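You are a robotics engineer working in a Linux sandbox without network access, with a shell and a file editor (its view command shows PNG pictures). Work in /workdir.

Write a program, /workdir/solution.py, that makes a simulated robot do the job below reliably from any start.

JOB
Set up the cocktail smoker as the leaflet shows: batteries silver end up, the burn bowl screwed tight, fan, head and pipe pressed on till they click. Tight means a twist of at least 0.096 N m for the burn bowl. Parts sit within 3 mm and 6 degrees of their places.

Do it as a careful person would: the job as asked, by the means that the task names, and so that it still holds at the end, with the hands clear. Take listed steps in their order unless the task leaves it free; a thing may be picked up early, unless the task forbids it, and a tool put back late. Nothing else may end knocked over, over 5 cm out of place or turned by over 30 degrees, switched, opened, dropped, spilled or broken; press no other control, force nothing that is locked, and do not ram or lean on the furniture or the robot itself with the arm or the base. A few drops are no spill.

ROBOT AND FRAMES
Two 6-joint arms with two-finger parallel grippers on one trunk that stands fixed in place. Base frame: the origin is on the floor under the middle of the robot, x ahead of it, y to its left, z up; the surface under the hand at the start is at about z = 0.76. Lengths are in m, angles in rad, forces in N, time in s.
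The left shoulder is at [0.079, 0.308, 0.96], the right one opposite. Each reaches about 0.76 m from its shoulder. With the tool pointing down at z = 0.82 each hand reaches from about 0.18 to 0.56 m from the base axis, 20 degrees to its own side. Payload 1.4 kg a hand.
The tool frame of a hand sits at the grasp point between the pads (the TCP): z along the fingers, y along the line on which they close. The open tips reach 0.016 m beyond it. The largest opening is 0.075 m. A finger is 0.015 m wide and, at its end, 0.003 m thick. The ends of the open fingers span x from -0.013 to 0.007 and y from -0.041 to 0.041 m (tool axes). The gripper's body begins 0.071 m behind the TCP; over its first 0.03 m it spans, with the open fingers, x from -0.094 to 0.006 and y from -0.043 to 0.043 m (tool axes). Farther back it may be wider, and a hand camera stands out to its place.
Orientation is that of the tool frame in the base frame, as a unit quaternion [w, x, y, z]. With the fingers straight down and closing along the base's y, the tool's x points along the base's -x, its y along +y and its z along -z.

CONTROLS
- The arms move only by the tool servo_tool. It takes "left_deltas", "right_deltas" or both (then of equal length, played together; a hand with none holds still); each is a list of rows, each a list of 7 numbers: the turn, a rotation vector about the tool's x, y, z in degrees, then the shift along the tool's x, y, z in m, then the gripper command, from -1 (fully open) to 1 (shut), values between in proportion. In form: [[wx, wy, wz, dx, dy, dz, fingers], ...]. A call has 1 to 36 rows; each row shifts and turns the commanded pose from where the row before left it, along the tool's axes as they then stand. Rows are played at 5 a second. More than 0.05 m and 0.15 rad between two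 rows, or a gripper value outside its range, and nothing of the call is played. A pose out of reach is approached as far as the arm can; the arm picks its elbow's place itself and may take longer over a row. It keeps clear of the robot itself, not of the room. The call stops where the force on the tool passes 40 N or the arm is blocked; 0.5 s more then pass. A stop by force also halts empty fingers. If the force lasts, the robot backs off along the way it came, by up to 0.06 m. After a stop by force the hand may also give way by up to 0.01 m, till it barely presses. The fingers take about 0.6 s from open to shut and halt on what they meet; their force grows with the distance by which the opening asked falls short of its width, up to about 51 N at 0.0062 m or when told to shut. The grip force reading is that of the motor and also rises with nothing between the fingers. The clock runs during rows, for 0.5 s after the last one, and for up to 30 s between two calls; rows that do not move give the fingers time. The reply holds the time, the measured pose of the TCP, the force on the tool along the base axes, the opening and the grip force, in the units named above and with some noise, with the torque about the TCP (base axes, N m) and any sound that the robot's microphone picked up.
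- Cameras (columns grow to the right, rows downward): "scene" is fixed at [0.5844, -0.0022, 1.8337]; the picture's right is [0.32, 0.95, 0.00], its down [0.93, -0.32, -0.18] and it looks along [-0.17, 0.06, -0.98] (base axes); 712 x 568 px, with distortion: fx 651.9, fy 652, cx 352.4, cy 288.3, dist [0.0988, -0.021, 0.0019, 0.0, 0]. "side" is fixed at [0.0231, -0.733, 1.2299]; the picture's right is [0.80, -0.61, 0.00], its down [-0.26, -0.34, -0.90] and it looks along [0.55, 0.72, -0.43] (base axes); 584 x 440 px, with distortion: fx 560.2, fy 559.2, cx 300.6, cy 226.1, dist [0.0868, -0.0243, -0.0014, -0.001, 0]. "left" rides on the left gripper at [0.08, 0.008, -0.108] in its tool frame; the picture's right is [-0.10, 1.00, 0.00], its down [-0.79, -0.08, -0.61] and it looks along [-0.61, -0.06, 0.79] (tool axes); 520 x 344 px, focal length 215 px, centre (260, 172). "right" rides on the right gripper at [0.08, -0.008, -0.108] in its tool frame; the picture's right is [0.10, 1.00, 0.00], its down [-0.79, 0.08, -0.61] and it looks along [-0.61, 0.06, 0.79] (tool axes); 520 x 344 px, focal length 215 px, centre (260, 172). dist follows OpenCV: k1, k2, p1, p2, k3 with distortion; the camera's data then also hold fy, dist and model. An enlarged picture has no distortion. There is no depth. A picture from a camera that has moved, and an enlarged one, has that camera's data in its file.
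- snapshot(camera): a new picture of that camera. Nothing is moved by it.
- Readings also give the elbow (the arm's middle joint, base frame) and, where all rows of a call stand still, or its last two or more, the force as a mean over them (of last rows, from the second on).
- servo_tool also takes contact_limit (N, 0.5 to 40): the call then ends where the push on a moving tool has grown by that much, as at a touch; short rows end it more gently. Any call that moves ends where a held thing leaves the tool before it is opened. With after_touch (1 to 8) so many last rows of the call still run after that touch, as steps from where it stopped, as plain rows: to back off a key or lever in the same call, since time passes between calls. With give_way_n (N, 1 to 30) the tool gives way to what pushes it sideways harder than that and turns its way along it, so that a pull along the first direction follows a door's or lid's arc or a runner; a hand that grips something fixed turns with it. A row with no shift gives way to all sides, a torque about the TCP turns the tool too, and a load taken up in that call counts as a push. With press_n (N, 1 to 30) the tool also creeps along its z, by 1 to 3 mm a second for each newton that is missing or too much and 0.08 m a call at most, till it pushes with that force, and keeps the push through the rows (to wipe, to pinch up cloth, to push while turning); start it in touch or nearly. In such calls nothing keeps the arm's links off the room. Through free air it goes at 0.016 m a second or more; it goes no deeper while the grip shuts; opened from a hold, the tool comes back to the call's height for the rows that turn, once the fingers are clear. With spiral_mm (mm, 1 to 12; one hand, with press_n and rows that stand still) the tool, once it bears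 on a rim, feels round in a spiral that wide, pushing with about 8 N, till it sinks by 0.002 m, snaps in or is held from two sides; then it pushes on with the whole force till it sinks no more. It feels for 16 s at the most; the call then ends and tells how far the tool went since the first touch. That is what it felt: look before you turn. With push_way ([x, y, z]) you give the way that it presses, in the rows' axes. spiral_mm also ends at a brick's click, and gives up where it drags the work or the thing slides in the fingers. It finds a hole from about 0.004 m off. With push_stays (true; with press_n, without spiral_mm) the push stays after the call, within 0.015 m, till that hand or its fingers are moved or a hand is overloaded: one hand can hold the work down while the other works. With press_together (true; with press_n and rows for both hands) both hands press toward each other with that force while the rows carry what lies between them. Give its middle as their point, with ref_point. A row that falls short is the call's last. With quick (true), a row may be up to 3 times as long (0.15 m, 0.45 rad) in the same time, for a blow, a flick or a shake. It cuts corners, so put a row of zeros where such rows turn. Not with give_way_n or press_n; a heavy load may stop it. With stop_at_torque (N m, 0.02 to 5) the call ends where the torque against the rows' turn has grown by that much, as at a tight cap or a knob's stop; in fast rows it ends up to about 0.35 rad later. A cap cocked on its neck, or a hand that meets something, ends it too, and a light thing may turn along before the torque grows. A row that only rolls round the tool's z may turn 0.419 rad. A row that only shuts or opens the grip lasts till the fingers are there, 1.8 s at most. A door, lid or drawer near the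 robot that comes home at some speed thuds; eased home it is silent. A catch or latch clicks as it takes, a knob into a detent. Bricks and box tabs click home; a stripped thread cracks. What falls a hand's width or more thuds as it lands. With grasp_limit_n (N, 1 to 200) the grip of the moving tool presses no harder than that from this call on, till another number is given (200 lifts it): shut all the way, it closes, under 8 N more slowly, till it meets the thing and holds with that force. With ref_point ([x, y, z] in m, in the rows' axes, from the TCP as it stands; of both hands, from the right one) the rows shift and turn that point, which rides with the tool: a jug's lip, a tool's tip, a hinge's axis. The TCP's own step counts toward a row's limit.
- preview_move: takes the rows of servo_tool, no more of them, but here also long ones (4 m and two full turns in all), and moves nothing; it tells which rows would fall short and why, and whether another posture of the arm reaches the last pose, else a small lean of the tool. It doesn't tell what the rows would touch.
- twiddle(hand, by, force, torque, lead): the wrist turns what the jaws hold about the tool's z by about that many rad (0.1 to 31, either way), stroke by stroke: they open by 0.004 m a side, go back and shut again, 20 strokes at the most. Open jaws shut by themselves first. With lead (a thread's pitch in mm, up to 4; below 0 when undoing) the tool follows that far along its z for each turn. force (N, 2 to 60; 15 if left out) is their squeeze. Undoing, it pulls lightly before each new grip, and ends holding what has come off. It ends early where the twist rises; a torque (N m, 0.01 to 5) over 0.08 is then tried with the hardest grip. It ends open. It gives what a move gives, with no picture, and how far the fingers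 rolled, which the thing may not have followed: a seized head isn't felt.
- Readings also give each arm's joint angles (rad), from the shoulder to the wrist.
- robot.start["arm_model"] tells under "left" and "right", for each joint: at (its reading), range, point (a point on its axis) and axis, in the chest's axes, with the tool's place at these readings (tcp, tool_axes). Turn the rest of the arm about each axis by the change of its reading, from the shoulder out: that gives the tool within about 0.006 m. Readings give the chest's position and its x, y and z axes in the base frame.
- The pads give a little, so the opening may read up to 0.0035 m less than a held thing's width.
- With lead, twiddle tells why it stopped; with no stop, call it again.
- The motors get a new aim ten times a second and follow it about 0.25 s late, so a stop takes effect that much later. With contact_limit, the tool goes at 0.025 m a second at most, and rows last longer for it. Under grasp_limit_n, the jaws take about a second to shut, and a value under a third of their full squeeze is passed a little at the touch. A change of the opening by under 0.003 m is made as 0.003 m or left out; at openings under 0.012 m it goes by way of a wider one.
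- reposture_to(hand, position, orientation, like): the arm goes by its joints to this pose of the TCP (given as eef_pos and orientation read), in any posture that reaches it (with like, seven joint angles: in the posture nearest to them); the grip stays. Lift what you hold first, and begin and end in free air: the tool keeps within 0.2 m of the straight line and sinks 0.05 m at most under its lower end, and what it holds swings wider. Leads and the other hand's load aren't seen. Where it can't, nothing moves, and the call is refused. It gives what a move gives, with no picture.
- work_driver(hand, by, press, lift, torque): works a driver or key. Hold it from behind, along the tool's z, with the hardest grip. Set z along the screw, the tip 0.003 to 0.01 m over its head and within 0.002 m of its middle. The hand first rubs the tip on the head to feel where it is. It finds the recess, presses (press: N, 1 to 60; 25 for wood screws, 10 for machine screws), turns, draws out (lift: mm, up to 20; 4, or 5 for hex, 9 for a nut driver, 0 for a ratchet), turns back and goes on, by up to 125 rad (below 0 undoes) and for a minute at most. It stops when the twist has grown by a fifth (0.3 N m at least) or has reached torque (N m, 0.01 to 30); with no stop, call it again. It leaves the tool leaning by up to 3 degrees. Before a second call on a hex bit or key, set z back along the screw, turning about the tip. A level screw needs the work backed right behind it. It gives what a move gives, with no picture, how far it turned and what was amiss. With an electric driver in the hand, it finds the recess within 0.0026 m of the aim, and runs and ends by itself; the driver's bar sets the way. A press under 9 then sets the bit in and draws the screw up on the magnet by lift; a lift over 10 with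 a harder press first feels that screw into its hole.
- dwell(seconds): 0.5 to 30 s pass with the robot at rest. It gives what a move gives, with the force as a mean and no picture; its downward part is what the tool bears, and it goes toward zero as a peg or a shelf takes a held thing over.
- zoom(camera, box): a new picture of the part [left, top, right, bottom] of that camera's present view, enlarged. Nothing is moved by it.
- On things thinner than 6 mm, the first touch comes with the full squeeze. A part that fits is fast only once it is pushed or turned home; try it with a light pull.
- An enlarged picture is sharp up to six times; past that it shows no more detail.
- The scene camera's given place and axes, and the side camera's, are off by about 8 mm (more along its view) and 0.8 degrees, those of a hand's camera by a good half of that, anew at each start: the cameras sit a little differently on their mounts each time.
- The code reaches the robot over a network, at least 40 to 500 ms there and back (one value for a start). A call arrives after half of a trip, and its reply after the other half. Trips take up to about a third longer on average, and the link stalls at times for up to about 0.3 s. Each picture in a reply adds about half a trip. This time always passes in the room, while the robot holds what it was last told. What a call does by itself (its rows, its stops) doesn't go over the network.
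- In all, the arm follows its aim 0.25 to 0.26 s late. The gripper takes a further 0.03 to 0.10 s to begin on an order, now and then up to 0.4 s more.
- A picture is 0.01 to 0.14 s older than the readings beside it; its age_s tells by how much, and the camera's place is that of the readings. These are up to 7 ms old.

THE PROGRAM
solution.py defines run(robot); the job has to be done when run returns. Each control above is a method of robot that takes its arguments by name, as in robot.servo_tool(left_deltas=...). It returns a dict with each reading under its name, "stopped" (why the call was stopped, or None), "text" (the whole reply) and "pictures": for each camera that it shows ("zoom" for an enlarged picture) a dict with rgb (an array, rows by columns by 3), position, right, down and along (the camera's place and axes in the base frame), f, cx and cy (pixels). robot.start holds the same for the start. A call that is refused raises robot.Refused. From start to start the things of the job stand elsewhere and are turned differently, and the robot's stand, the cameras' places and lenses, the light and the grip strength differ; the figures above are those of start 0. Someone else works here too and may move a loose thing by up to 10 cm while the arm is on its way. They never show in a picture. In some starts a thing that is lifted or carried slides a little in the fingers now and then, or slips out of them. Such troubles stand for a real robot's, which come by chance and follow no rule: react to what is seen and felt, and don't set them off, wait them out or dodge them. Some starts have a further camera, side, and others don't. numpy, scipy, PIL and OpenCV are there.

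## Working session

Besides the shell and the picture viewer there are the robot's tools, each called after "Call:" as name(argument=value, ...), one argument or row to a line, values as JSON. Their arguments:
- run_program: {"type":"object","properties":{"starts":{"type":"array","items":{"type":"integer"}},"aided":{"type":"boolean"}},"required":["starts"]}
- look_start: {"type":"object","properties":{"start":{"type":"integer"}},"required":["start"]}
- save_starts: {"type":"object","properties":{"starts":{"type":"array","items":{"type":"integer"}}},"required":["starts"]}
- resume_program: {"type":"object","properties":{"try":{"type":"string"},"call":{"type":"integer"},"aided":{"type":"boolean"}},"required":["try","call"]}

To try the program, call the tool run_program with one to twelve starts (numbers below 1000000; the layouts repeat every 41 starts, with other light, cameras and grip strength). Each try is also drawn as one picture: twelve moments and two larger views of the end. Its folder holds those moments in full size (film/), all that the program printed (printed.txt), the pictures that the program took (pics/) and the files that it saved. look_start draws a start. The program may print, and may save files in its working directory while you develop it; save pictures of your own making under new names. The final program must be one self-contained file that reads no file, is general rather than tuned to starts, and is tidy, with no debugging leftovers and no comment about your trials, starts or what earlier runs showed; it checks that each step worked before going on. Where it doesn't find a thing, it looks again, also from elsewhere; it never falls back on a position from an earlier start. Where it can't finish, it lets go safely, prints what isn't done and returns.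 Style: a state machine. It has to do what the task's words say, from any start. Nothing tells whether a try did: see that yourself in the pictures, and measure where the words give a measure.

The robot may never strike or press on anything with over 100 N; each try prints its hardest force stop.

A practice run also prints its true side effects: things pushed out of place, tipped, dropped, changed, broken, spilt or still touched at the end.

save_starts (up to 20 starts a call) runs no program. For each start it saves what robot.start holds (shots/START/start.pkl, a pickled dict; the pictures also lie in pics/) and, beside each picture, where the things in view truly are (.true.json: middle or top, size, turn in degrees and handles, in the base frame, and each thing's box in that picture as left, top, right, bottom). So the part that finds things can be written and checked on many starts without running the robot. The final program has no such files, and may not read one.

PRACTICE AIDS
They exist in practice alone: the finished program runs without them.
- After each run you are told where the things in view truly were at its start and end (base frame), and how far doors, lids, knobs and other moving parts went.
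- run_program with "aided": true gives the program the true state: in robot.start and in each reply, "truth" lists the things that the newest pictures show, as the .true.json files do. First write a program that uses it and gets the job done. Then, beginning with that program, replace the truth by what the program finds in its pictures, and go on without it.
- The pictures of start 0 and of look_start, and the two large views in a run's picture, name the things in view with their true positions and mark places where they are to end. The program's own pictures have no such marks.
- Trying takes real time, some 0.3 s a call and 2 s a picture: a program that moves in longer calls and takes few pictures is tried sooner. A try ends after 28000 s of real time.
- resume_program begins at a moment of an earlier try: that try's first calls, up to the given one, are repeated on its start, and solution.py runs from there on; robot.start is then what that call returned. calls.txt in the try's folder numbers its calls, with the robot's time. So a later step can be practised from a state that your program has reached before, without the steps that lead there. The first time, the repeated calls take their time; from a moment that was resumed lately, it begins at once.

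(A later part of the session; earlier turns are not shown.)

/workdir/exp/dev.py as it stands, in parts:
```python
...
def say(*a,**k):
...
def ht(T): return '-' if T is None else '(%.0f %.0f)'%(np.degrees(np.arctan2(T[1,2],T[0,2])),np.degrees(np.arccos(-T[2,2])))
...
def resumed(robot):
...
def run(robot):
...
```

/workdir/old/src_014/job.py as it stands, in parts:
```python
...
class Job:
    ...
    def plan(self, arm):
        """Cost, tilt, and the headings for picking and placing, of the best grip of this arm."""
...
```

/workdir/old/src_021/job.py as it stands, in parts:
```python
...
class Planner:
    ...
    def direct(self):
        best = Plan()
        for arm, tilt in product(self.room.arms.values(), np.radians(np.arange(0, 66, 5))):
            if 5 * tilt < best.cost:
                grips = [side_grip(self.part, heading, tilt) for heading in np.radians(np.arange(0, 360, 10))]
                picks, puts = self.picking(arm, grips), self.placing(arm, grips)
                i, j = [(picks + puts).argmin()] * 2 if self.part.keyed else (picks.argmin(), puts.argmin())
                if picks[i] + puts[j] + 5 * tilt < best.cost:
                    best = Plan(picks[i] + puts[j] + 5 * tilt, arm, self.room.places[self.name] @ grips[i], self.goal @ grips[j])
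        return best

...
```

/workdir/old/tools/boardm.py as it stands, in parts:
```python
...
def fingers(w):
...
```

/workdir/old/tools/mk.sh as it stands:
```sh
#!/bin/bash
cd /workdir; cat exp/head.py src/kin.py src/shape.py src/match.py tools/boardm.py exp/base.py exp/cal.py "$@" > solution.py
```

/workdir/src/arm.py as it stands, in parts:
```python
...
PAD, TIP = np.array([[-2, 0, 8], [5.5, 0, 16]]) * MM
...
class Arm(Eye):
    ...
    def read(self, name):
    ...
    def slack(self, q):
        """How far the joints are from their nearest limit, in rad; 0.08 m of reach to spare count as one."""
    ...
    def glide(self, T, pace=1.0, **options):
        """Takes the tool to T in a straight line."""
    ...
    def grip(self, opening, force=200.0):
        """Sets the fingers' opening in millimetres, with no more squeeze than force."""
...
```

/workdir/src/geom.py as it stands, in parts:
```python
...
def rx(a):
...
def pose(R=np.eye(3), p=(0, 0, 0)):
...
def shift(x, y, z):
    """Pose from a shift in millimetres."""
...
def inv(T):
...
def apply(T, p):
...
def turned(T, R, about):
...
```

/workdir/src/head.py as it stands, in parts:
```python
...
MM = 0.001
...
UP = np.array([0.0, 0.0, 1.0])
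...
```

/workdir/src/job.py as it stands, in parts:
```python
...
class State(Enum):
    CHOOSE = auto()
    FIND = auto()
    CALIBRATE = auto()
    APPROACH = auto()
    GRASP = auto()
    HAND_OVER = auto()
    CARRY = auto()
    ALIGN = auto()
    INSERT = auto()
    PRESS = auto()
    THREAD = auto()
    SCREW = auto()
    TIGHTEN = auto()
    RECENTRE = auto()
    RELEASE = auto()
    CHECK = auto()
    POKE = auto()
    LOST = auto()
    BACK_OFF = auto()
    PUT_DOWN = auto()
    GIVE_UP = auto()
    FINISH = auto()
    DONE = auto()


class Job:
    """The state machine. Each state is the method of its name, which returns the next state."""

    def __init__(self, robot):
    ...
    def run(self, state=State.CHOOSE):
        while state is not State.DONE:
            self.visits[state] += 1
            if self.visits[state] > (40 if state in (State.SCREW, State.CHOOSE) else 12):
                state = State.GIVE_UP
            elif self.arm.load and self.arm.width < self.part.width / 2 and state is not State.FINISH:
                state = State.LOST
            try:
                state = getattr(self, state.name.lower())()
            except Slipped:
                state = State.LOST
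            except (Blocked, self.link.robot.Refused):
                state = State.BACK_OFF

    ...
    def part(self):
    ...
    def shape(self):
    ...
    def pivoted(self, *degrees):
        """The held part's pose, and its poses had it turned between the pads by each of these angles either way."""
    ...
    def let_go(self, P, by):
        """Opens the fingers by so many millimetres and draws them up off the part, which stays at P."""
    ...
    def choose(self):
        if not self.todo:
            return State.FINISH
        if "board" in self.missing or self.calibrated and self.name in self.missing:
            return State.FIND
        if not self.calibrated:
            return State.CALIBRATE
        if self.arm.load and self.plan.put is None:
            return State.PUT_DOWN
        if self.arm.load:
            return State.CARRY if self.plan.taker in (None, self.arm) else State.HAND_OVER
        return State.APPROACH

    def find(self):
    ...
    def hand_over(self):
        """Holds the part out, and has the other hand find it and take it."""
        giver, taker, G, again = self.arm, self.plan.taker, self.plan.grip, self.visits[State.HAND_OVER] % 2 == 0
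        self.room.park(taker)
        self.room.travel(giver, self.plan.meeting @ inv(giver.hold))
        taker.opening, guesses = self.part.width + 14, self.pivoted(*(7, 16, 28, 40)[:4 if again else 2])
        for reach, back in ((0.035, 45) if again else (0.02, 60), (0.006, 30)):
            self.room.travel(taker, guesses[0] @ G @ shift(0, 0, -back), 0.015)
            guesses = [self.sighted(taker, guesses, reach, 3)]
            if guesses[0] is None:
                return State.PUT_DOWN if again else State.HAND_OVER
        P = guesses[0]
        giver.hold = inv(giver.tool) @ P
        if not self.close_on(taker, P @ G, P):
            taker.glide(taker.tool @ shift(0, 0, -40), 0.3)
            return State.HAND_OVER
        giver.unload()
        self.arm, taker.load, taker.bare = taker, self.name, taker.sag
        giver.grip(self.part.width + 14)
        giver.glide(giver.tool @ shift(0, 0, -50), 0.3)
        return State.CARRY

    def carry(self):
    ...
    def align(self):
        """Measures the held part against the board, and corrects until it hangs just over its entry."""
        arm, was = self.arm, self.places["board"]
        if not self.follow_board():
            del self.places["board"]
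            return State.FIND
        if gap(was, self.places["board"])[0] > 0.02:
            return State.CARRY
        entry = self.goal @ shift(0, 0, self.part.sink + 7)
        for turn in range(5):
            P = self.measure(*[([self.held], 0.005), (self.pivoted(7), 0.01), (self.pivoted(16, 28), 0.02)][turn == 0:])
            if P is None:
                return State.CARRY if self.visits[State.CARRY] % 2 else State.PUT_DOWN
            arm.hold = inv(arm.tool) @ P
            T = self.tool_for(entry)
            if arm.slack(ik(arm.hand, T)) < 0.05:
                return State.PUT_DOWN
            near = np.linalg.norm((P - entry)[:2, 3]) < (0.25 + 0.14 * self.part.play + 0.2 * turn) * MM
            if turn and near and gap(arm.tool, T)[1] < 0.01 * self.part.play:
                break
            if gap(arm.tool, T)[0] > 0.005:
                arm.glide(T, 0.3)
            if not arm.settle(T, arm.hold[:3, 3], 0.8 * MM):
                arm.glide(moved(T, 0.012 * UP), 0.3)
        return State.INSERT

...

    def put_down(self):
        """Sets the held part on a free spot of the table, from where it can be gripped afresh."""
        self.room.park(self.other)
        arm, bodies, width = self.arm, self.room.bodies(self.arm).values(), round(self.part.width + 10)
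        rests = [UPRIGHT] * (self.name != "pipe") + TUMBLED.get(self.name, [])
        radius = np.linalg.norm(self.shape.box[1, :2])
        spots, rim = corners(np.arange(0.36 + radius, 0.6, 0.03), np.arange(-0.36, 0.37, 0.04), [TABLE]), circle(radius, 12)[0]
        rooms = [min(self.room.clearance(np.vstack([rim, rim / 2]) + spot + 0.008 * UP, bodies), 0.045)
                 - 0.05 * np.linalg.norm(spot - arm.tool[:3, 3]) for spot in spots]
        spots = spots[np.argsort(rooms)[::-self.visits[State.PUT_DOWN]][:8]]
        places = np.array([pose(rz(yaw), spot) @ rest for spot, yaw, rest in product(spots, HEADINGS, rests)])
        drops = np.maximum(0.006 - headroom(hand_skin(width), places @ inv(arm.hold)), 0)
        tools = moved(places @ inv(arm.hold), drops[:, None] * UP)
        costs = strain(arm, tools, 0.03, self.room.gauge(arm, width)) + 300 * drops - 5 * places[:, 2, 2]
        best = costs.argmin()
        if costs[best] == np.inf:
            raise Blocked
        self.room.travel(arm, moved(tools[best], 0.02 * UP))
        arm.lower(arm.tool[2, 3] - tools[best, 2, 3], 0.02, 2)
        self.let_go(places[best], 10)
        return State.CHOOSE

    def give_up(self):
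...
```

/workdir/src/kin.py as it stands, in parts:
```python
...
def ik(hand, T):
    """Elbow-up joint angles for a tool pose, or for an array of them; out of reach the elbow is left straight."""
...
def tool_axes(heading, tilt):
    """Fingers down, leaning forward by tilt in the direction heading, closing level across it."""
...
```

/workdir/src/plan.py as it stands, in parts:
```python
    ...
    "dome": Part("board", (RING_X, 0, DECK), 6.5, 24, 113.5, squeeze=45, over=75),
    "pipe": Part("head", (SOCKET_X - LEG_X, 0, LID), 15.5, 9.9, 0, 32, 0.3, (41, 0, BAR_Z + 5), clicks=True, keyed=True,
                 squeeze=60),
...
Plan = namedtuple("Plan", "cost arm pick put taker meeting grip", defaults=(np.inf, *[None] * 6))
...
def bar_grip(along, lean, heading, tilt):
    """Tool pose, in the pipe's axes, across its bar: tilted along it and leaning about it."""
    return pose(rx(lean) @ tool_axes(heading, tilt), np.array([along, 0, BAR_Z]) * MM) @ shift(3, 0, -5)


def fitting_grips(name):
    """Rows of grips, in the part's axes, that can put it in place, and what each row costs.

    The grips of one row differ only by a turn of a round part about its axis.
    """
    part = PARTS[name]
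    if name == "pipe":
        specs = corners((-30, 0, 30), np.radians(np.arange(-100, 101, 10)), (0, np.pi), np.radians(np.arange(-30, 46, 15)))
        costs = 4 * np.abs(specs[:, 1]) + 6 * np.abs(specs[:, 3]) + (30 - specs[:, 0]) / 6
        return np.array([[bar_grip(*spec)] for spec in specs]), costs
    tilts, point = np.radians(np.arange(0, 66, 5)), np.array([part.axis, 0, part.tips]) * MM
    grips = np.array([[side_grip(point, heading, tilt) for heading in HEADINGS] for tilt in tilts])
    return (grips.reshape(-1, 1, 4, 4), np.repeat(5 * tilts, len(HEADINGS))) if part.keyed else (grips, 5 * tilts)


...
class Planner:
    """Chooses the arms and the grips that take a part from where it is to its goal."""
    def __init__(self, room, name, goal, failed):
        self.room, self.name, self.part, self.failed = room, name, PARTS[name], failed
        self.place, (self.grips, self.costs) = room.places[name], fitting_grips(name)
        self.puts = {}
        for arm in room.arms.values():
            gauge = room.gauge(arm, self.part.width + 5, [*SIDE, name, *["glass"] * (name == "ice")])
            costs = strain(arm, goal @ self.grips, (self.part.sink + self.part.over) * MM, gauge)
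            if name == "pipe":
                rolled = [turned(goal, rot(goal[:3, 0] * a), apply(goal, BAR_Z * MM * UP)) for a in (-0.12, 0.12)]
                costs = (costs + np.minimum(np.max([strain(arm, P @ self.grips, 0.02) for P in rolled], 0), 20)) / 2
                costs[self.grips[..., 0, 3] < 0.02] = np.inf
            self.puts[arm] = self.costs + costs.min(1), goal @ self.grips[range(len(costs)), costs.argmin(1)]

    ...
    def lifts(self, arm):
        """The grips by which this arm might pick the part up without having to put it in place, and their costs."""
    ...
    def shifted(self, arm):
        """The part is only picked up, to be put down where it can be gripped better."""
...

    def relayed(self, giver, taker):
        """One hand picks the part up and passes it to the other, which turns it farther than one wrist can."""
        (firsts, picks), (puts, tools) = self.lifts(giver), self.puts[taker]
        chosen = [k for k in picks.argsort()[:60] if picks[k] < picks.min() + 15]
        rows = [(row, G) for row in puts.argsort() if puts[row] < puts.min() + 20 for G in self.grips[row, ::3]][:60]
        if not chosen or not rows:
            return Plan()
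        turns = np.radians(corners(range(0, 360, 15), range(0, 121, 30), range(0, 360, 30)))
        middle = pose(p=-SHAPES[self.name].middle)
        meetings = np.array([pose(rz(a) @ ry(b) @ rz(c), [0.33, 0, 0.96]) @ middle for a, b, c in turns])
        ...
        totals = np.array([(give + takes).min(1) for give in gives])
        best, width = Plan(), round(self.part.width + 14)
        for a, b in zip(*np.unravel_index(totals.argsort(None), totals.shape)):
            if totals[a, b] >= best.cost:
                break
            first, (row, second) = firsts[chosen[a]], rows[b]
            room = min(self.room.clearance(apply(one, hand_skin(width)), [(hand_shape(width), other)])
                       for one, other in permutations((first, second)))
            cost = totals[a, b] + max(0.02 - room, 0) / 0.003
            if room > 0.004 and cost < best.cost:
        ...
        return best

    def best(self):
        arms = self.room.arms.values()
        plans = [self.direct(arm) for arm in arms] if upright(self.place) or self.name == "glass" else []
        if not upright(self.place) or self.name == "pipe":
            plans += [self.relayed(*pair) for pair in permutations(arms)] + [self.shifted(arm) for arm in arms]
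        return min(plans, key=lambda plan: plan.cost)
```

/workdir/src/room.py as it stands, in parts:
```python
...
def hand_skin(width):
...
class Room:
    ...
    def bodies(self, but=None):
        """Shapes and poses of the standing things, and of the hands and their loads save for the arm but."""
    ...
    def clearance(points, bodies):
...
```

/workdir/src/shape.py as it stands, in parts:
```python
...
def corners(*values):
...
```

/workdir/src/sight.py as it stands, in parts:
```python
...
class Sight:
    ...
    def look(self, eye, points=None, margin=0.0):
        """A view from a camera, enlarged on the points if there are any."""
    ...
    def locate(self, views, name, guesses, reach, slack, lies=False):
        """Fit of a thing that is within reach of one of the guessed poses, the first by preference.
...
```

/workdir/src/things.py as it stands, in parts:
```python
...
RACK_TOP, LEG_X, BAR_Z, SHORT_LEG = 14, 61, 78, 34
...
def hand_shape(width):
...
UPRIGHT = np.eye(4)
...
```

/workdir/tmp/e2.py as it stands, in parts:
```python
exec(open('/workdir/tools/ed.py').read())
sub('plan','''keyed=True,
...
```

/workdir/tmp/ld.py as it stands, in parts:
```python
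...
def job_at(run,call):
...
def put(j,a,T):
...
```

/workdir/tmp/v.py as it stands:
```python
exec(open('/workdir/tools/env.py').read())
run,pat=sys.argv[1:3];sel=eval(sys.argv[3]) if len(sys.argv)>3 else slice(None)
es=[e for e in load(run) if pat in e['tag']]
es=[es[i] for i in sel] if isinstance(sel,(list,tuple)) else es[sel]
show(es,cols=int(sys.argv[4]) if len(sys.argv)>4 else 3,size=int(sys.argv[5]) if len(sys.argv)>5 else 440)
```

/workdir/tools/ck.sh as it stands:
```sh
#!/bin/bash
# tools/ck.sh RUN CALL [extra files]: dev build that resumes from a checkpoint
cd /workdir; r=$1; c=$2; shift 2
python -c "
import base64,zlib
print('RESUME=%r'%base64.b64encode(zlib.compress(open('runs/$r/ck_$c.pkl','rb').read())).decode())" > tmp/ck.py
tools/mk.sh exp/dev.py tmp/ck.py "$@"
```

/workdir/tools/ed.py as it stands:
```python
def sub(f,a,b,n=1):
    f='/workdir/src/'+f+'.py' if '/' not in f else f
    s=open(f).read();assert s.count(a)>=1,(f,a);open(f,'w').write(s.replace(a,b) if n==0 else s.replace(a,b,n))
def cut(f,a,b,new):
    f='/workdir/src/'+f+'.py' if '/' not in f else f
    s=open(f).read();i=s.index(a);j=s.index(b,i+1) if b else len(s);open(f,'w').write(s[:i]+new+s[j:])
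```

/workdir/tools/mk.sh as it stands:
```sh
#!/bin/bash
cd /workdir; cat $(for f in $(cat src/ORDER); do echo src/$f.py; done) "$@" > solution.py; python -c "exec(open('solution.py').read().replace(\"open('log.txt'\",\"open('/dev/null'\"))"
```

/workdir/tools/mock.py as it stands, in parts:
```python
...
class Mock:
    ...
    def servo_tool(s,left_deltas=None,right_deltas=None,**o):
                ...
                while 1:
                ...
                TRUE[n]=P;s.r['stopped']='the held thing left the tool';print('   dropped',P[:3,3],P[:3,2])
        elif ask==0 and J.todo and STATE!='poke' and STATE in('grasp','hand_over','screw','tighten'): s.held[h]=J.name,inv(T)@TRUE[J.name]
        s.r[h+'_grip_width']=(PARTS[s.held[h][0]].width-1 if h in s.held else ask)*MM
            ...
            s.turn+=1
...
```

```bash
cd /workdir && for d in runs/0[23]*; do [ -f $d/log.txt ] && awk -v d=$(basename $d) '/^== /{st=$2; p=($3 ~ /pipe/)} p&&/  plan/{plan=$0} p&&st=="align"&&/locate/&&!done[plan]++{print d, plan; print "      ", $0}' $d/log.txt | cut -c1-200; done; python - <<'EOF'
import glob,re
for f in sorted(glob.glob('/workdir/runs/0[23]*/log.txt')):
    out=[];first=False
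    for l in open(f):
        if l.startswith('== carry'): first=True
        if first and l.startswith('  locate'):
            first=False;m=re.search(r'locate (.*?) [\d.]+ \d+ moved \[(.*?) deg \| (.*?) mm',l)
            a=[float(v) for v in m[2].split()];b=[float(v) for v in m[3].split()]
            out.append('%s %.0f/%.0f'%(m[1][:3],(a[0]**2+a[1]**2)**.5,sum(v*v for v in b)**.5))
        if 'left the tool' in l: out.append('SLIP')
    print(f.split('/')[-2],' '.join(out))
EOF
```

```text
022_start3   plan ('right', '9.9', '(-4 52)', '(-1 40)') ('relay', array([27.  , -3.21, 81.83]), '(-35 67)')
         locate pipe 0.58 168 moved [4.3 -3.7 3.2 deg | 4.3 3.3 2.8 mm] goal [3.2 -3.6 2.9 deg | -1.2 -6.1 30.8 mm] 2
022_start3   plan ('right', '16.2', '(31 30)', '(-1 40)') ('relay', array([27.  , -3.21, 81.83]), '(-20 30)')
         locate pipe 0.70 152 moved [0.5 -1.9 1.6 deg | -0.5 -1.7 -2.9 mm] goal [-0.1 -1.5 1.5 deg | 0.9 -7.8 28.6 mm] 2
025_start4   plan ('right', '11.7', '(34 25)', '(0 40)') ('relay', array([27.  , -3.21, 81.83]), '(12 49)')
         locate pipe 0.63 256 moved [2.6 -1.3 2.4 deg | 3.1 0.1 2.4 mm] goal [1.8 -1.1 2.2 deg | 0.4 -0.2 35.6 mm] 2
025_start5   plan ('right', '13.5', '(35 48)', '(-5 50)') ('relay', array([27.  , -3.83, 81.21]), '(-105 26)')
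         locate pipe 0.69 222 moved [4.2 -1.3 3.5 deg | 2.3 1.0 -1.2 mm] goal [3.0 -1.1 2.8 deg | 2.7 -3.3 27.7 mm] 2
026_start7   plan ('right', '8.0', '(-5 42)', '(4 40)') ('relay', array([27.  , -3.21, 81.83]), '(-60 40)')
         locate pipe 0.64 241 moved [1.7 1.2 2.6 deg | -1.3 0.8 2.7 mm] goal [0.3 1.5 2.1 deg | -7.0 -2.6 35.4 mm] 2
026_start8   plan ('right', '12.4', '(37 57)', '(3 40)') ('relay', array([27.  , -3.21, 81.83]), '(-108 49)')
         locate pipe 0.70 211 moved [-0.6 0.6 1.7 deg | -0.5 1.0 2.0 mm] goal [-1.5 0.6 1.2 deg | -2.2 -1.2 36.8 mm] 2
028_start6   plan ('right', '42.3', '(11 45)', '(-51 41)') ('relay', array([-5.1 , -1.42, 80.45]), '(-82 45)')
         locate pipe 0.67 223 moved [4.2 1.4 -0.3 deg | -3.3 3.9 4.4 mm] goal [3.7 1.9 0.4 deg | -10.9 2.8 39.7 mm] 2
028_start6   plan ('left', '5.6', '(-27 45)', '(-25 42)') None
         locate pipe 0.38 251 moved [-3.4 -1.9 1.4 deg | 3.8 -7.5 -3.9 mm] goal [-1.7 -2.9 2.2 deg | 7.5 -0.3 41.6 mm] 2
028_start6   plan ('left', '9.8', '(80 10)', '(47 41)') ('relay', array([35.1 , -1.42, 80.45]), '(42 57)')
         locate pipe 0.71 225 moved [-1.3 -0.3 0.2 deg | 6.7 -2.9 2.3 mm] goal [-1.9 -1.2 0.9 deg | 16.4 -8.4 36.0 mm] 2
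031_start10   plan ('right', '9.1', '(-0 40)', '(3 40)') ('relay', array([27.  , -3.21, 81.83]), '(-25 60)')
         locate pipe 0.38 242 moved [0.5 -1.7 -0.0 deg | 7.1 -1.7 0.6 mm] goal [0.1 -1.8 -0.4 deg | 9.4 -0.6 37.6 mm] 2
031_start11   plan ('right', '16.5', '(24 25)', '(-27 42)') ('relay', array([25.81, -2.61, 81.1 ]), '(-32 40)')
         locate pipe 0.68 238 moved [3.4 8.8 6.5 deg | -7.8 -0.4 3.7 mm] goal [2.3 9.2 6.4 deg | -10.1 -4.3 35.3 mm] 2
031_start5   plan ('right', '16.5', '(-14 42)', '(-5 50)') ('relay', array([27.  , -3.83, 81.21]), '(-114 71)')
         locate pipe 0.67 234 moved [1.5 -1.1 2.7 deg | 1.2 -1.5 -0.4 mm] goal [1.1 -1.4 2.3 deg | 0.3 -0.6 35.0 mm] 2
020_start1 bow 2/2
021_start1 bow 1/2 pel 1/4 gla 1/5 ice 0/2
022_start3 fir 1/2 sec 1/1 fan 0/0 hea 2/2 bow 1/1 pel 1/0 gla 1/3 ice 0/1 dom 6/13 pip 6/6 pip 2/3
023_start4 fir 1/2 sec 1/3 fan 0/2 hea 1/1 bow 1/2 pel 1/2 gla 0/3 ice 0/0 dom 0/2
024_start4 
025_start4 hea 1/1 dom 1/1 pip 3/4
025_start5 hea 0/5 hea 1/1 dom 1/3 pip 4/3
026_start6 fir 1/2 sec 1/4 fan 1/1 hea 1/1 bow 1/3 pel 2/3 gla 0/3 ice 0/0 dom 0/2
026_start7 fir 1/3 sec 1/2 fan 1/3 hea 1/2 bow 1/2 pel 1/2 gla 2/5 ice 1/2 dom 2/5 pip 2/3
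026_start8 fir 0/1 sec 0/2 fan 0/2 hea 0/2 bow 1/2 pel 1/1 gla 1/3 ice 1/3 dom 1/2 pip 1/2
027_start6 
028_start6 pip 4/7 pip 4/9 pip 1/8
029_start9 fir 1/4 fir 0/4 sec 1/4 sec 0/1 fan 1/2 fan 1/2 hea 1/3 hea 0/2 hea 1/1 bow 1/5 bow 1/2 pel 2/5 pel 2/10 ice 1/6 ice 1/9 ice 1/4 dom 1/3 dom 1/2
030_start9 
031_start10 fir 1/2 sec 1/1 fan 0/1 hea 1/1 bow 2/2 pel 2/4 gla 1/4 ice 0/2 dom 1/3 pip 2/7
031_start11 fir 2/1 sec 0/3 fan 0/2 hea 0/1 bow 1/3 pel 1/4 gla 0/2 ice 1/3 dom 0/3 pip 9/9
031_start5 fir 0/2 sec 0/1 fan 1/1 hea 1/1 bow 1/2 pel 2/5 gla 0/2 ice 0/0 dom 1/4 pip 2/2
```

```bash
cd /workdir && cat > tmp/e.py <<'EOF'
exec(open('/workdir/tools/ed.py').read())
sub('plan','room.places[name], fitting_grips(name)','room.bodies()[name][1], fitting_grips(name)')
sub('plan','''    def relayed(self, giver, taker):
        """One hand picks the part up and passes it to the other, which turns it farther than one wrist can."""
        (firsts, picks), (puts, tools) = self.lifts(giver), self.puts[taker]
''','''    def apart(self, *grips):
        """How far two hands are from each other while they hold the part by these grips."""
        width = round(self.part.width + 14)
        return min(self.room.clearance(apply(one, hand_skin(width)), [(hand_shape(width), other)])
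                   for one, other in permutations(grips))

    def relayed(self, giver, taker, puts, tools):
        """One hand picks the part up and passes it to the other, which turns it farther than one wrist can."""
        firsts, picks = ([inv(giver.hold)], np.zeros(1)) if giver.load else self.lifts(giver)
''')
sub('plan','''        best, width = Plan(), round(self.part.width + 14)
''','''        best = Plan()
''')
sub('plan','''            room = min(self.room.clearance(apply(one, hand_skin(width)), [(hand_shape(width), other)])
                       for one, other in permutations((first, second)))
''','''            room = self.apart(first, second)
''')
sub('plan','''    def best(self):
''','''    def swapped(self, giver, taker):
        """The free hand takes the part from the other: to put it in place, or else to hand it back in a better grip."""
        held, wanted = inv(giver.hold), self.grips[self.puts[giver][0].argmin(), 0]
        free = [self.apart(G, held) > 0.01 and self.apart(G, wanted) > 0.01 for G in self.grips[:, 0]]
        choices = self.puts[taker], (np.where(free, 15 + self.costs / 8, np.inf), [None] * len(free))
        return min((self.relayed(giver, taker, *choice) for choice in choices), key=lambda plan: plan.cost)

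    def best(self):
''')
sub('plan','''            plans += [self.relayed(*pair) for pair in permutations(arms)] + [self.shifted(arm) for arm in arms]
''','''            plans += [self.relayed(giver, taker, *self.puts[taker]) for giver, taker in permutations(arms)]
            plans += [self.shifted(arm) for arm in arms]
''')
sub('job','''    PUT_DOWN = auto()
''','''    SWAP = auto()
    PUT_DOWN = auto()
''')
sub('job','''        if self.arm.load and self.plan.put is None:
            return State.PUT_DOWN
        if self.arm.load:
            return State.CARRY if self.plan.taker in (None, self.arm) else State.HAND_OVER
        return State.APPROACH
''','''        if not self.arm.load:
            return State.APPROACH
        if self.plan.taker is self.other:
            return State.HAND_OVER
        if self.plan.put is None:
            return State.SWAP if self.plan.taker else State.PUT_DOWN
        return State.CARRY
''')
sub('job','''        giver.glide(giver.tool @ shift(0, 0, -50), 0.3)
        return State.CARRY
''','''        giver.glide(giver.tool @ shift(0, 0, -50), 0.3)
        return State.CHOOSE
''')
sub('job','''            if arm.slack(ik(arm.hand, T)) < 0.05:
                return State.PUT_DOWN
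''','''            if arm.slack(ik(arm.hand, T)) < 0.05:
                return State.SWAP if self.name == "pipe" else State.PUT_DOWN
''')
sub('job','''    def put_down(self):
''','''    def swap(self):
        """The part sits so in the fingers that this hand can't put it in place, so the other hand is to take it."""
        self.plan = Planner(self.room, self.name, self.goal, []).swapped(self.arm, self.other)
        return State.CHOOSE

    def put_down(self):
''')
sub('job','''        self.let_go(places[best], 10)
''','''        self.let_go(places[best], 10)
        arm.glide(arm.tool @ shift(0, 0, -40), 0.25)
''')
sub('job','''            if self.visits[state] > (40 if state in (State.SCREW, State.CHOOSE) else 12):''','''            if self.visits[state] > PATIENCE.get(state, 12):''')
sub('job','''    DONE = auto()

''','''    DONE = auto()


PATIENCE = {State.CHOOSE: 40, State.SCREW: 40, State.FIND: 8}    # visits to a state for one part

''')
EOF
python tmp/e.py && cat > tmp/t8.py <<'EOF'
exec(open('/workdir/tmp/ld.py').read())
for extra in (0,-60,20):
    j=job_at('031_start10',674);R,L=j.arms['right'],j.arms['left'];t0=time.time()
    L.hold=L.hold@turned(UPRIGHT,rx(np.radians(extra)),BAR_Z*MM*UP)
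    P=Planner(j.room,'pipe',j.goal,[]);print([P.puts[a][0].min() for a in (L,R)]);pl=P.swapped(L,R)
    print(pl.cost,ht(pl.put),pl.grip[:3,3]*1e3,ht(pl.meeting@inv(L.hold)),ht(pl.meeting@pl.grip),time.time()-t0)
    P.puts[R]=P.puts[R][0]+99,P.puts[R][1];pl=P.swapped(L,R)
    print(pl.cost,ht(pl.put),pl.grip[:3,3]*1e3,ht(pl.meeting@inv(L.hold)),ht(pl.meeting@pl.grip),time.time()-t0)
    L.load=None;R.load='pipe';R.hold=inv(pl.grip);put(j,R,pl.meeting@pl.grip)
    pl=Planner(j.room,'pipe',j.goal,[]).swapped(R,L)
    print('   back',pl.cost,ht(pl.put),pl.grip[:3,3]*1e3,ht(pl.meeting@inv(R.hold)),ht(pl.meeting@pl.grip),time.time()-t0)
EOF
python tmp/t8.py
```

```text
[np.float64(3.547318494746977), np.float64(5.61974242228947)]
19.269245588563894 - [-27.     3.83  81.21] (-9 39) (91 42) 4.22786545753479
19.269245588563894 - [-27.     3.83  81.21] (-9 39) (91 42) 6.654004335403442
   back 7.092515178253854 (-25 33) [25.81 -2.03 81.51] (106 42) (-37 44) 10.535175085067749
[np.float64(3.547318494746977), np.float64(5.61974242228947)]
18.653367782983594 - [-25.81   2.03  81.51] (-55 70) (92 33) 4.268425226211548
18.653367782983594 - [-25.81   2.03  81.51] (-55 70) (92 33) 6.823991775512695
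   back 6.210397258274152 (3 50) [27.   -3.83 81.21] (92 33) (-60 50) 11.058830499649048
[np.float64(3.547318494746977), np.float64(5.61974242228947)]
19.499966257375384 - [-35.66  -1.41  78.  ] (-82 41) (56 69) 4.495383977890015
19.499966257375384 - [-35.66  -1.41  78.  ] (-82 41) (56 69) 6.996014595031738
   back 6.731631140029304 (3 30) [27.   -2.5  82.33] (57 52) (-60 30) 11.209889888763428
```

```bash
cd /workdir && cat > exp/e8.py <<'EOF'

def inhand(j,tag):
    global STATE
    STATE='hand_over'
    views=[j.sight.look(a,apply(j.held,j.shape.points),.02) for a in (j.arm,j.other)]
    f=j.sight.locate(views,'pipe',j.pivoted(10,22),.012,3);G=inv(f.pose)@j.arm.tool;G0=inv(j.arm.hold)
    d=lambda G:'pad %s lean %.1f'%(apply(G,PAD)*1e3,np.degrees(np.arcsin(G[2,1])))
    say('## ',tag,j.arm.hand,'%.2f'%f.support,'seen',d(G),'thought',d(G0));j.arm.hold=inv(G)
def main(robot):
    global J
    j,state=resumed(robot);J=j
    inhand(j,'start');first=j.plan
    for along in (5,10):
        j.swap();say('swap',j.plan.cost,ht(j.plan.put));j.visits[State.HAND_OVER]=1;j.hand_over();inhand(j,'given')
        j.swap();say('swap',j.plan.cost,ht(j.plan.put));j.plan=j.plan._replace(grip=shift(along,0,0)@first.grip);j.hand_over();inhand(j,'back +%d'%along)
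    j.run(State.SWAP)
EOF
tools/ck.sh 031_start10 662 exp/e8.py
```

```text
(no output)
```

Call:
resume_program(
  try="031_start10",
  call=662,
)

```text
start 10: the program ran to its end; ended at 1159 s after 137 calls; force stops 0; side effects: none; picture: runs/032_start10/film.png
truly, at the start (base frame, m): battery middle [0.587, -0.155, 0.799], turned -114.0 degrees; battery middle [0.566, -0.203, 0.799], turned -114.0 degrees; oak pellet middle [0.544, -0.25, 0.789], turned -114.0 degrees; rocks glass middle [0.406, 0.328, 0.792], turned -89.0 degrees; ice ball middle [0.466, 0.441, 0.783], turned -55.0 degrees; smoke dome middle [0.584, 0.395, 0.825], turned -82.0 degrees; fan wheel middle [0.388, -0.136, 0.767], turned -99.0 degrees; smoker head middle [0.422, -0.218, 0.782], turned -125.0 degrees; burn bowl middle [0.395, -0.325, 0.773], turned -86.0 degrees; smoke pipe middle [0.68, -0.227, 0.815], turned 91.0 degrees; saucer middle [0.29, -0.771, 0.93], turned -175.0 degrees; smoker board middle [0.524, 0.105, 0.806], turned -85.0 degrees; top left island unit drawer middle [0.044, -0.721, 0.783], slid to 0.0 (shut 0.0, open 0.475); hibiscus bottle middle [0.589, -0.62, 0.793], turned 8.0 degrees; leaflet middle [0.689, 0.112, 0.905], turned -83.0 degrees
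truly, at the end (base frame, m): battery middle [0.539, 0.042, 0.829], turned -87.0 degrees; battery middle [0.518, 0.04, 0.829], turned -95.0 degrees; oak pellet middle [0.532, 0.004, 0.89], turned -72.0 degrees; rocks glass middle [0.517, 0.165, 0.812], turned -104.0 degrees; ice ball middle [0.516, 0.166, 0.81], turned -91.0 degrees; smoke dome middle [0.517, 0.165, 0.845], turned -94.0 degrees; fan wheel middle [0.531, 0.01, 0.849], turned -93.0 degrees; smoker head middle [0.53, 0.022, 0.857], turned -84.0 degrees; burn bowl middle [0.531, 0.004, 0.876], turned 139.0 degrees; smoke pipe middle [0.522, 0.105, 0.905], turned -85.0 degrees; saucer middle [0.29, -0.771, 0.93], turned -175.0 degrees; shot glass middle [0.106, -0.798, 0.95], turned -175.0 degrees; ice mould middle [0.466, 0.441, 0.765], turned -55.0 degrees; top left island unit drawer middle [0.044, -0.721, 0.783], slid to 0.0 (shut 0.0, open 0.475)
truly, parts that move: top left island unit drawer slides from 0 (shut) to 475 (open) mm: 0 at the start, 0 to 0 on the way, 0 at the end
The smoker is set up.
```

```bash
cd /workdir; cut -c1-200 runs/032_start10/log.txt | grep -v "settle\|  grip"
```

```text
  locate pipe 0.51 175 moved [-7.7 -4.7 -2.4 deg | 1.0 -14.9 2.9 mm] 2
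##  start left 0.51 seen pad [34.27  7.19 70.78] lean 47.5 thought pad [29.9   0.49 74.73] lean 39.9
== swap ['pipe'] t 871.6 real 1431 call 664
swap 18.148772018447794 -
== hand_over ['pipe'] t 871.6 real 1435 call 664
  locate pipe 0.52 82 moved [-1.6 -1.6 1.5 deg | 5.8 -4.6 -0.5 mm] 1
  locate pipe 0.52 77 moved [-0.3 0.4 -0.7 deg | -0.5 -0.2 0.4 mm] 1
  locate pipe 0.42 169 moved [-0.6 1.4 -1.2 deg | -1.9 0.5 2.2 mm] 2
##  given right 0.42 seen pad [-29.53  -3.33  72.2 ] lean 29.6 thought pad [-29.78  -1.44  75.08] lean 30.2
== swap ['pipe'] t 905.4 real 1496 call 679
swap 6.34617385991087 (3 40)
== hand_over ['pipe'] t 905.4 real 1499 call 679
  locate pipe 0.45 99 moved [16.0 3.9 2.8 deg | -5.0 21.8 -0.4 mm] 1
  locate pipe 0.51 107 moved [-0.6 4.3 3.8 deg | -9.0 1.0 -4.0 mm] 1
  locate pipe 0.54 158 moved [22.0 -1.6 -0.7 deg | 4.4 28.3 3.1 mm] 2
##  back +5 left 0.54 seen pad [32.76  1.88 75.62] lean 17.7 thought pad [34.87  1.21 74.69] lean 39.7
== swap ['pipe'] t 947.2 real 1567 call 694
swap 18.748509309726927 -
== hand_over ['pipe'] t 947.2 real 1571 call 694
  locate pipe 0.63 84 moved [0.2 -3.7 -6.0 deg | 7.7 -7.7 3.7 mm] 1
  locate pipe 0.59 74 moved [0.8 2.8 -1.7 deg | 0.1 2.6 1.1 mm] 1
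  locate pipe 0.58 160 moved [12.0 -4.9 6.9 deg | 4.7 22.5 4.6 mm] 2
##  given right 0.58 seen pad [-29.4   -4.83  76.15] lean 52.0 thought pad [-29.23  -1.59  74.96] lean 39.9
== swap ['pipe'] t 979.3 real 1624 call 708
swap 6.229433319819717 (3 40)
== hand_over ['pipe'] t 979.3 real 1627 call 708
  locate pipe 0.83 113 moved [-0.9 -2.2 -0.3 deg | 4.8 0.4 -4.1 mm] 1
  locate pipe 0.83 106 moved [-0.2 0.3 0.1 deg | -1.2 -0.0 -1.1 mm] 1
  locate pipe 0.53 164 moved [23.8 -0.6 2.9 deg | -4.2 28.1 6.6 mm] 2
##  back +10 left 0.53 seen pad [42.72  1.32 72.33] lean 15.8 thought pad [38.44  2.02 74.21] lean 39.7
== swap ['pipe'] t 1017.0 real 1687 call 722
== hand_over ['pipe'] t 1017.0 real 1691 call 722
  locate pipe 0.73 132 moved [2.6 0.8 0.4 deg | -1.3 -1.3 2.1 mm] 1
  locate pipe 0.73 129 moved [1.3 -0.0 -0.6 deg | -0.1 1.7 0.2 mm] 1
== swap ['pipe'] t 1049.6 real 1748 call 734
== hand_over ['pipe'] t 1049.6 real 1752 call 734
  locate pipe 0.80 112 moved [3.2 -1.4 -0.7 deg | 6.2 8.3 -0.3 mm] 1
  locate pipe 0.83 100 moved [-0.3 0.5 0.4 deg | -0.3 1.3 -2.7 mm] 1
== carry ['pipe'] t 1085.8 real 1801 call 747
== align ['pipe'] t 1095.8 real 1818 call 749
  set board [529.88  90.05 760.38] -86.7
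  locate pipe 0.61 228 moved [2.0 -1.0 3.4 deg | -0.1 -3.1 4.2 mm] goal [1.5 -0.6 3.2 deg | 1.6 -2.9 38.4 mm] 2
  locate pipe 0.70 207 moved [0.5 -0.2 -0.8 deg | 2.4 0.1 0.0 mm] goal [0.7 -0.2 -0.7 deg | 3.3 0.9 21.4 mm] 2
  locate pipe 0.67 206 moved [-0.0 0.1 0.3 deg | -0.1 -0.4 0.2 mm] goal [-0.2 0.1 0.1 deg | -0.2 -0.6 22.1 mm] 2
== insert ['pipe'] t 1125.8 real 1891 call 777
    play [-1.4 0.3 -0.2 deg | -0.2 -4.2 1.9 mm] F [-1.3   0.8  -0.41] M [-0.05, -0.03, -0.01] w 9.2
    play [-0.8 0.0 -0.2 deg | 0.0 -3.2 0.8 mm] F [ 0.2 -1.2 -0.3] M [-0.02, 0.07, -0.02] w 9.2
== press ['pipe'] t 1131.0 real 1904 call 779
    play [-0.8 -0.4 -0.5 deg | 1.8 -4.3 -0.8 mm] F [-1.51  1.78  1.74] M [-0.03, 0.04, 0.02] w 9.2
    play [-1.2 -0.6 -0.8 deg | 4.2 -5.8 -2.1 mm] F [-0.34  1.3   6.94] M [-0.09, 0.06, 0.0] w 9.2
    play [-1.3 -0.7 -0.8 deg | 4.5 -6.8 -3.2 mm] F [ 0.1   1.61 10.98] M [-0.14, 0.13, -0.07] w 9.2
    play [-1.6 -0.7 -0.8 deg | 4.8 -7.7 -4.3 mm] F [-2.09  4.97 12.52] M [-0.09, -0.06, 0.03] w 9.2
   !! left None ['heard: snap']
    play [-1.6 -1.0 -1.1 deg | 5.4 -6.5 -6.1 mm] F [-0.23  6.   16.79] M [-0.18, 0.14, -0.13] w 9.2
    play [-0.6 -0.8 -0.5 deg | 1.2 -1.7 -1.2 mm] F [ 0.6 -1.9 -2.8] M [-0.04, 0.03, 0.03] w 9.2
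    play [-0.8 -0.8 -0.5 deg | 0.8 -1.8 -1.2 mm] F [ 0.1  0.8 -4.6] M [0.07, -0.12, 0.02] w 9.2
== release ['pipe'] t 1143.1 real 1950 call 786
== check ['pipe'] t 1146.5 real 1956 call 788
  locate pipe 0.79 213 moved [0.4 -0.2 -0.3 deg | -0.6 0.9 -2.1 mm] goal [0.4 -0.2 -0.3 deg | -0.6 0.9 -2.1 mm] 2
== finish [] t 1148.0 real 1964 call 797
end
  first battery[0.0 0.0 0.0 deg | 62.6 10.2 43.7 mm]
  second battery[0.0 0.0 0.0 deg | 62.6 -10.2 43.7 mm]
  fan[0.0 0.0 0.0 deg | 94.0 0.0 82.0 mm]
  head[0.0 0.0 0.0 deg | 82.0 0.0 73.7 mm]
  bowl[0.0 0.0 0.0 deg | 100.0 0.0 103.0 mm]
  pellet[0.0 0.0 0.0 deg | 100.0 0.0 115.0 mm]
  glass[0.0 0.0 0.0 deg | -62.0 -0.0 18.6 mm]
  ice[0.0 0.0 0.0 deg | -62.0 -0.0 29.1 mm]
  dome[0.0 0.0 0.0 deg | -62.0 -0.0 18.6 mm]
  pipe[0.0 0.0 0.0 deg | -3.5 0.0 103.0 mm]
  board
  [529.88  90.05 760.  ]
```

```bash
cd /workdir && python tmp/v.py 032_start10 'pipe' 'slice(0,13)' 4 440
```

```text
(no output)
```

View /workdir/tmp/a.png

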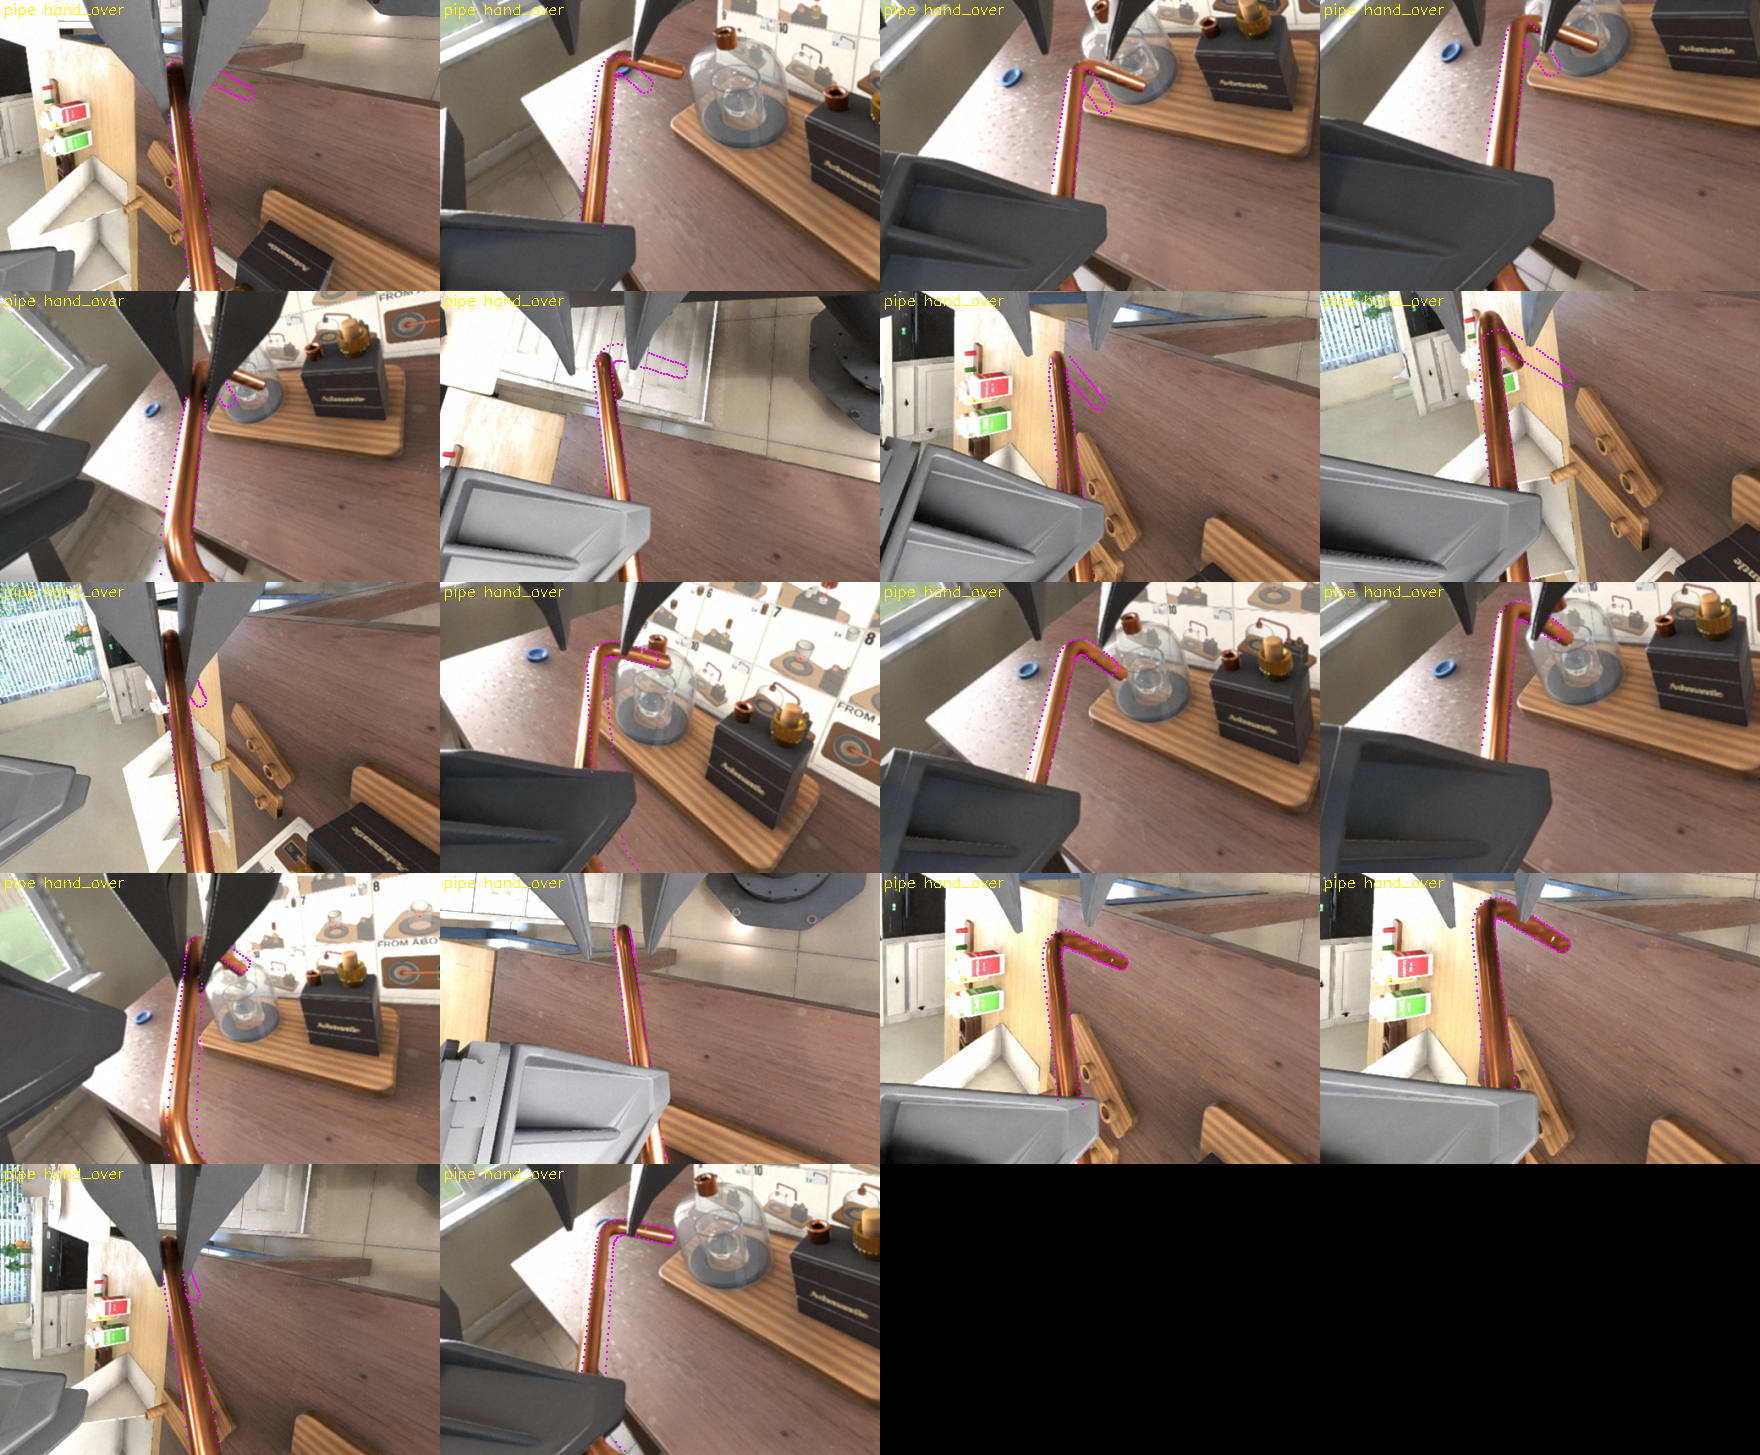

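```bash
cd /workdir && python tmp/t6.py pipe > tmp/before.txt; cat > tmp/e.py <<'EOF'
exec(open('/workdir/tools/ed.py').read())
sub('plan','''    """Tool pose, in the pipe's axes, across its bar: tilted along it and leaning about it."""
    return pose(rx(lean) @ tool_axes(heading, tilt), np.array([along, 0, BAR_Z]) * MM) @ shift(3, 0, -5)''',
'''    """Tool pose, in the pipe's axes, across its bar: tilted along it and leaning about it.

    The pads have to keep off the bends, or their squeeze rolls the pipe into line with the fingers.
    """
    return pose(rx(lean) @ tool_axes(heading, tilt), np.array([along, 0, BAR_Z]) * MM) @ shift(8, 0, -5)''')
sub('plan','corners((-30, 0, 30), np','corners((-27, 0, 27), np')
sub('plan','(30 - specs[:, 0]) / 6','(27 - specs[:, 0]) / 6')
sub('plan','self.grips[..., 0, 3] < 0.02]','self.grips[..., 0, 3] < 0.014]')
sub('plan','32, 0.3, (41,','32, 0.37, (41,')
EOF
python tmp/e.py; python tmp/t6.py pipe > tmp/after.txt; paste -d'\n' <(paste - - < tmp/before.txt) <(paste - - < tmp/after.txt) | cut -c1-200
```

```text
0 5s pipe r 15 (31 41)(-4 60) | 	    relay give (4 56) take (-119 51) [27.   -4.33 80.5 ] [-35.1    1.42  80.45][-0.61  0.61  0.5 ]
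0 5s pipe r 15 (31 41)(-4 60) | 	    relay give (4 56) take (-119 51) [19.   -4.33 80.5 ] [-36.43   0.17  78.29][-0.61  0.61  0.5 ]
1 5s pipe r 12 (-9 50)(-26 42) | 	    relay give (106 42) take (-41 53) [25.81 -2.61 81.1 ] [-27.     3.83  81.21][-0.48 -0.13  0.87]
1 5s pipe r 13 (-9 50)(-3 50) | 	    relay give (112 56) take (-22 56) [19.   -3.83 81.21] [-19.     3.83  81.21][-0.35 -0.35  0.87]
2 7s pipe r 15 (21 42)(5 30) | 	    relay give (107 40) take (-19 41) [27.   -2.5  82.33] [ 1.6   3.6  82.29][-0.43 -0.25  0.87]
2 9s pipe r 18 (17 52)(5 30) | 	    relay give (-14 58) take (-109 64) [19.   -2.5  82.33] [-36.02   2.11  79.77][-0.22  0.84  0.5 ]
3 5s pipe r 10 (-8 52)(-5 50) | 	    relay give (101 52) take (-60 50) [27.   -3.83 81.21] [-25.81   3.1   80.61][0. 0. 1.]
3 5s pipe r 12 (-8 52)(-5 50) | 	    relay give (101 52) take (-60 50) [19.   -3.83 81.21] [-17.98   2.11  79.77][0. 0. 1.]
4 7s pipe r 15 (34 25)(1 40) | 	    relay give (100 24) take (-14 48) [27.   -3.21 81.83] [ 1.6   1.92 83.27][-0.35 -0.35  0.87]
4 7s pipe r 12 (34 25)(1 40) | 	    relay give (89 60) take (12 49) [19.   -3.21 81.83] [-20.57   2.36  84.48][-0.43 -0.75  0.5 ]
5 4s pipe r 14 (5 48)(-6 40) | 	    relay give (-4 62) take (-108 49) [27.   -3.21 81.83] [-35.1    1.82  80.17][-0.43  0.75  0.5 ]
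5 5s pipe r 14 (5 48)(-6 40) | 	    relay give (-4 62) take (-108 49) [19.   -3.21 81.83] [-36.43   0.21  78.25][-0.43  0.75  0.5 ]
6 5s pipe r 9 (-17 33)(-2 50) | 	    relay give (92 33) take (-60 50) [27.   -3.83 81.21] [-25.81   2.03  81.51][0. 0. 1.]
6 6s pipe r 9 (11 30)(-2 40) | 	    relay give (78 29) take (-25 60) [19.   -3.21 81.83] [-19.     2.5   82.33][-0.48 -0.13  0.87]
7 7s pipe r 8 (1 52)(6 30) | 	    relay give (88 37) take (-32 58) [27.   -2.5  82.33] [-25.81   3.1   80.61][-0.48  0.13  0.87]
7 7s pipe r 8 (20 40)(6 30) | 	    relay give (94 35) take (-19 51) [19.   -2.5  82.33] [-19.     3.21  81.83][-0.48 -0.13  0.87]
8 5s pipe r 13 (33 63)(-24 33) | 	    relay give (-0 58) take (-105 35) [25.81 -2.03 81.51] [-35.66   1.08  78.91][-0.22  0.84  0.5 ]
8 5s pipe r 13 (37 57)(4 30) | 	    relay give (-5 53) take (-110 49) [19.   -2.5  82.33] [-36.19  -1.36  76.37][-0.22  0.84  0.5 ]
9 6s pipe r 8 (-11 42)(1 40) | 	    relay give (73 32) take (-35 67) [27.   -3.21 81.83] [-25.81   2.61  81.1 ][-0.48  0.13  0.87]
9 6s pipe r 10 (12 50)(1 40) | 	    relay give (106 42) take (-25 60) [19.   -3.21 81.83] [-19.     3.83  81.21][-0.48 -0.13  0.87]
10 6s pipe r 9 (1 40)(5 30) | 	    relay give (94 35) take (-19 51) [27.   -2.5  82.33] [-27.     3.21  81.83][-0.48 -0.13  0.87]
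10 6s pipe r 8 (1 40)(5 30) | 	    relay give (94 35) take (-19 51) [19.   -2.5  82.33] [-19.     3.21  81.83][-0.48 -0.13  0.87]
11 7s pipe r 17 (25 25)(-4 50) | 	    relay give (100 24) take (-22 56) [27.   -3.83 81.21] [ 1.6   1.92 83.27][-0.35 -0.35  0.87]
11 6s pipe r 15 (15 33)(-4 40) | 	    relay give (84 50) take (1 67) [19.   -3.21 81.83] [-20.57   3.45  83.98][-0.61 -0.61  0.5 ]
```

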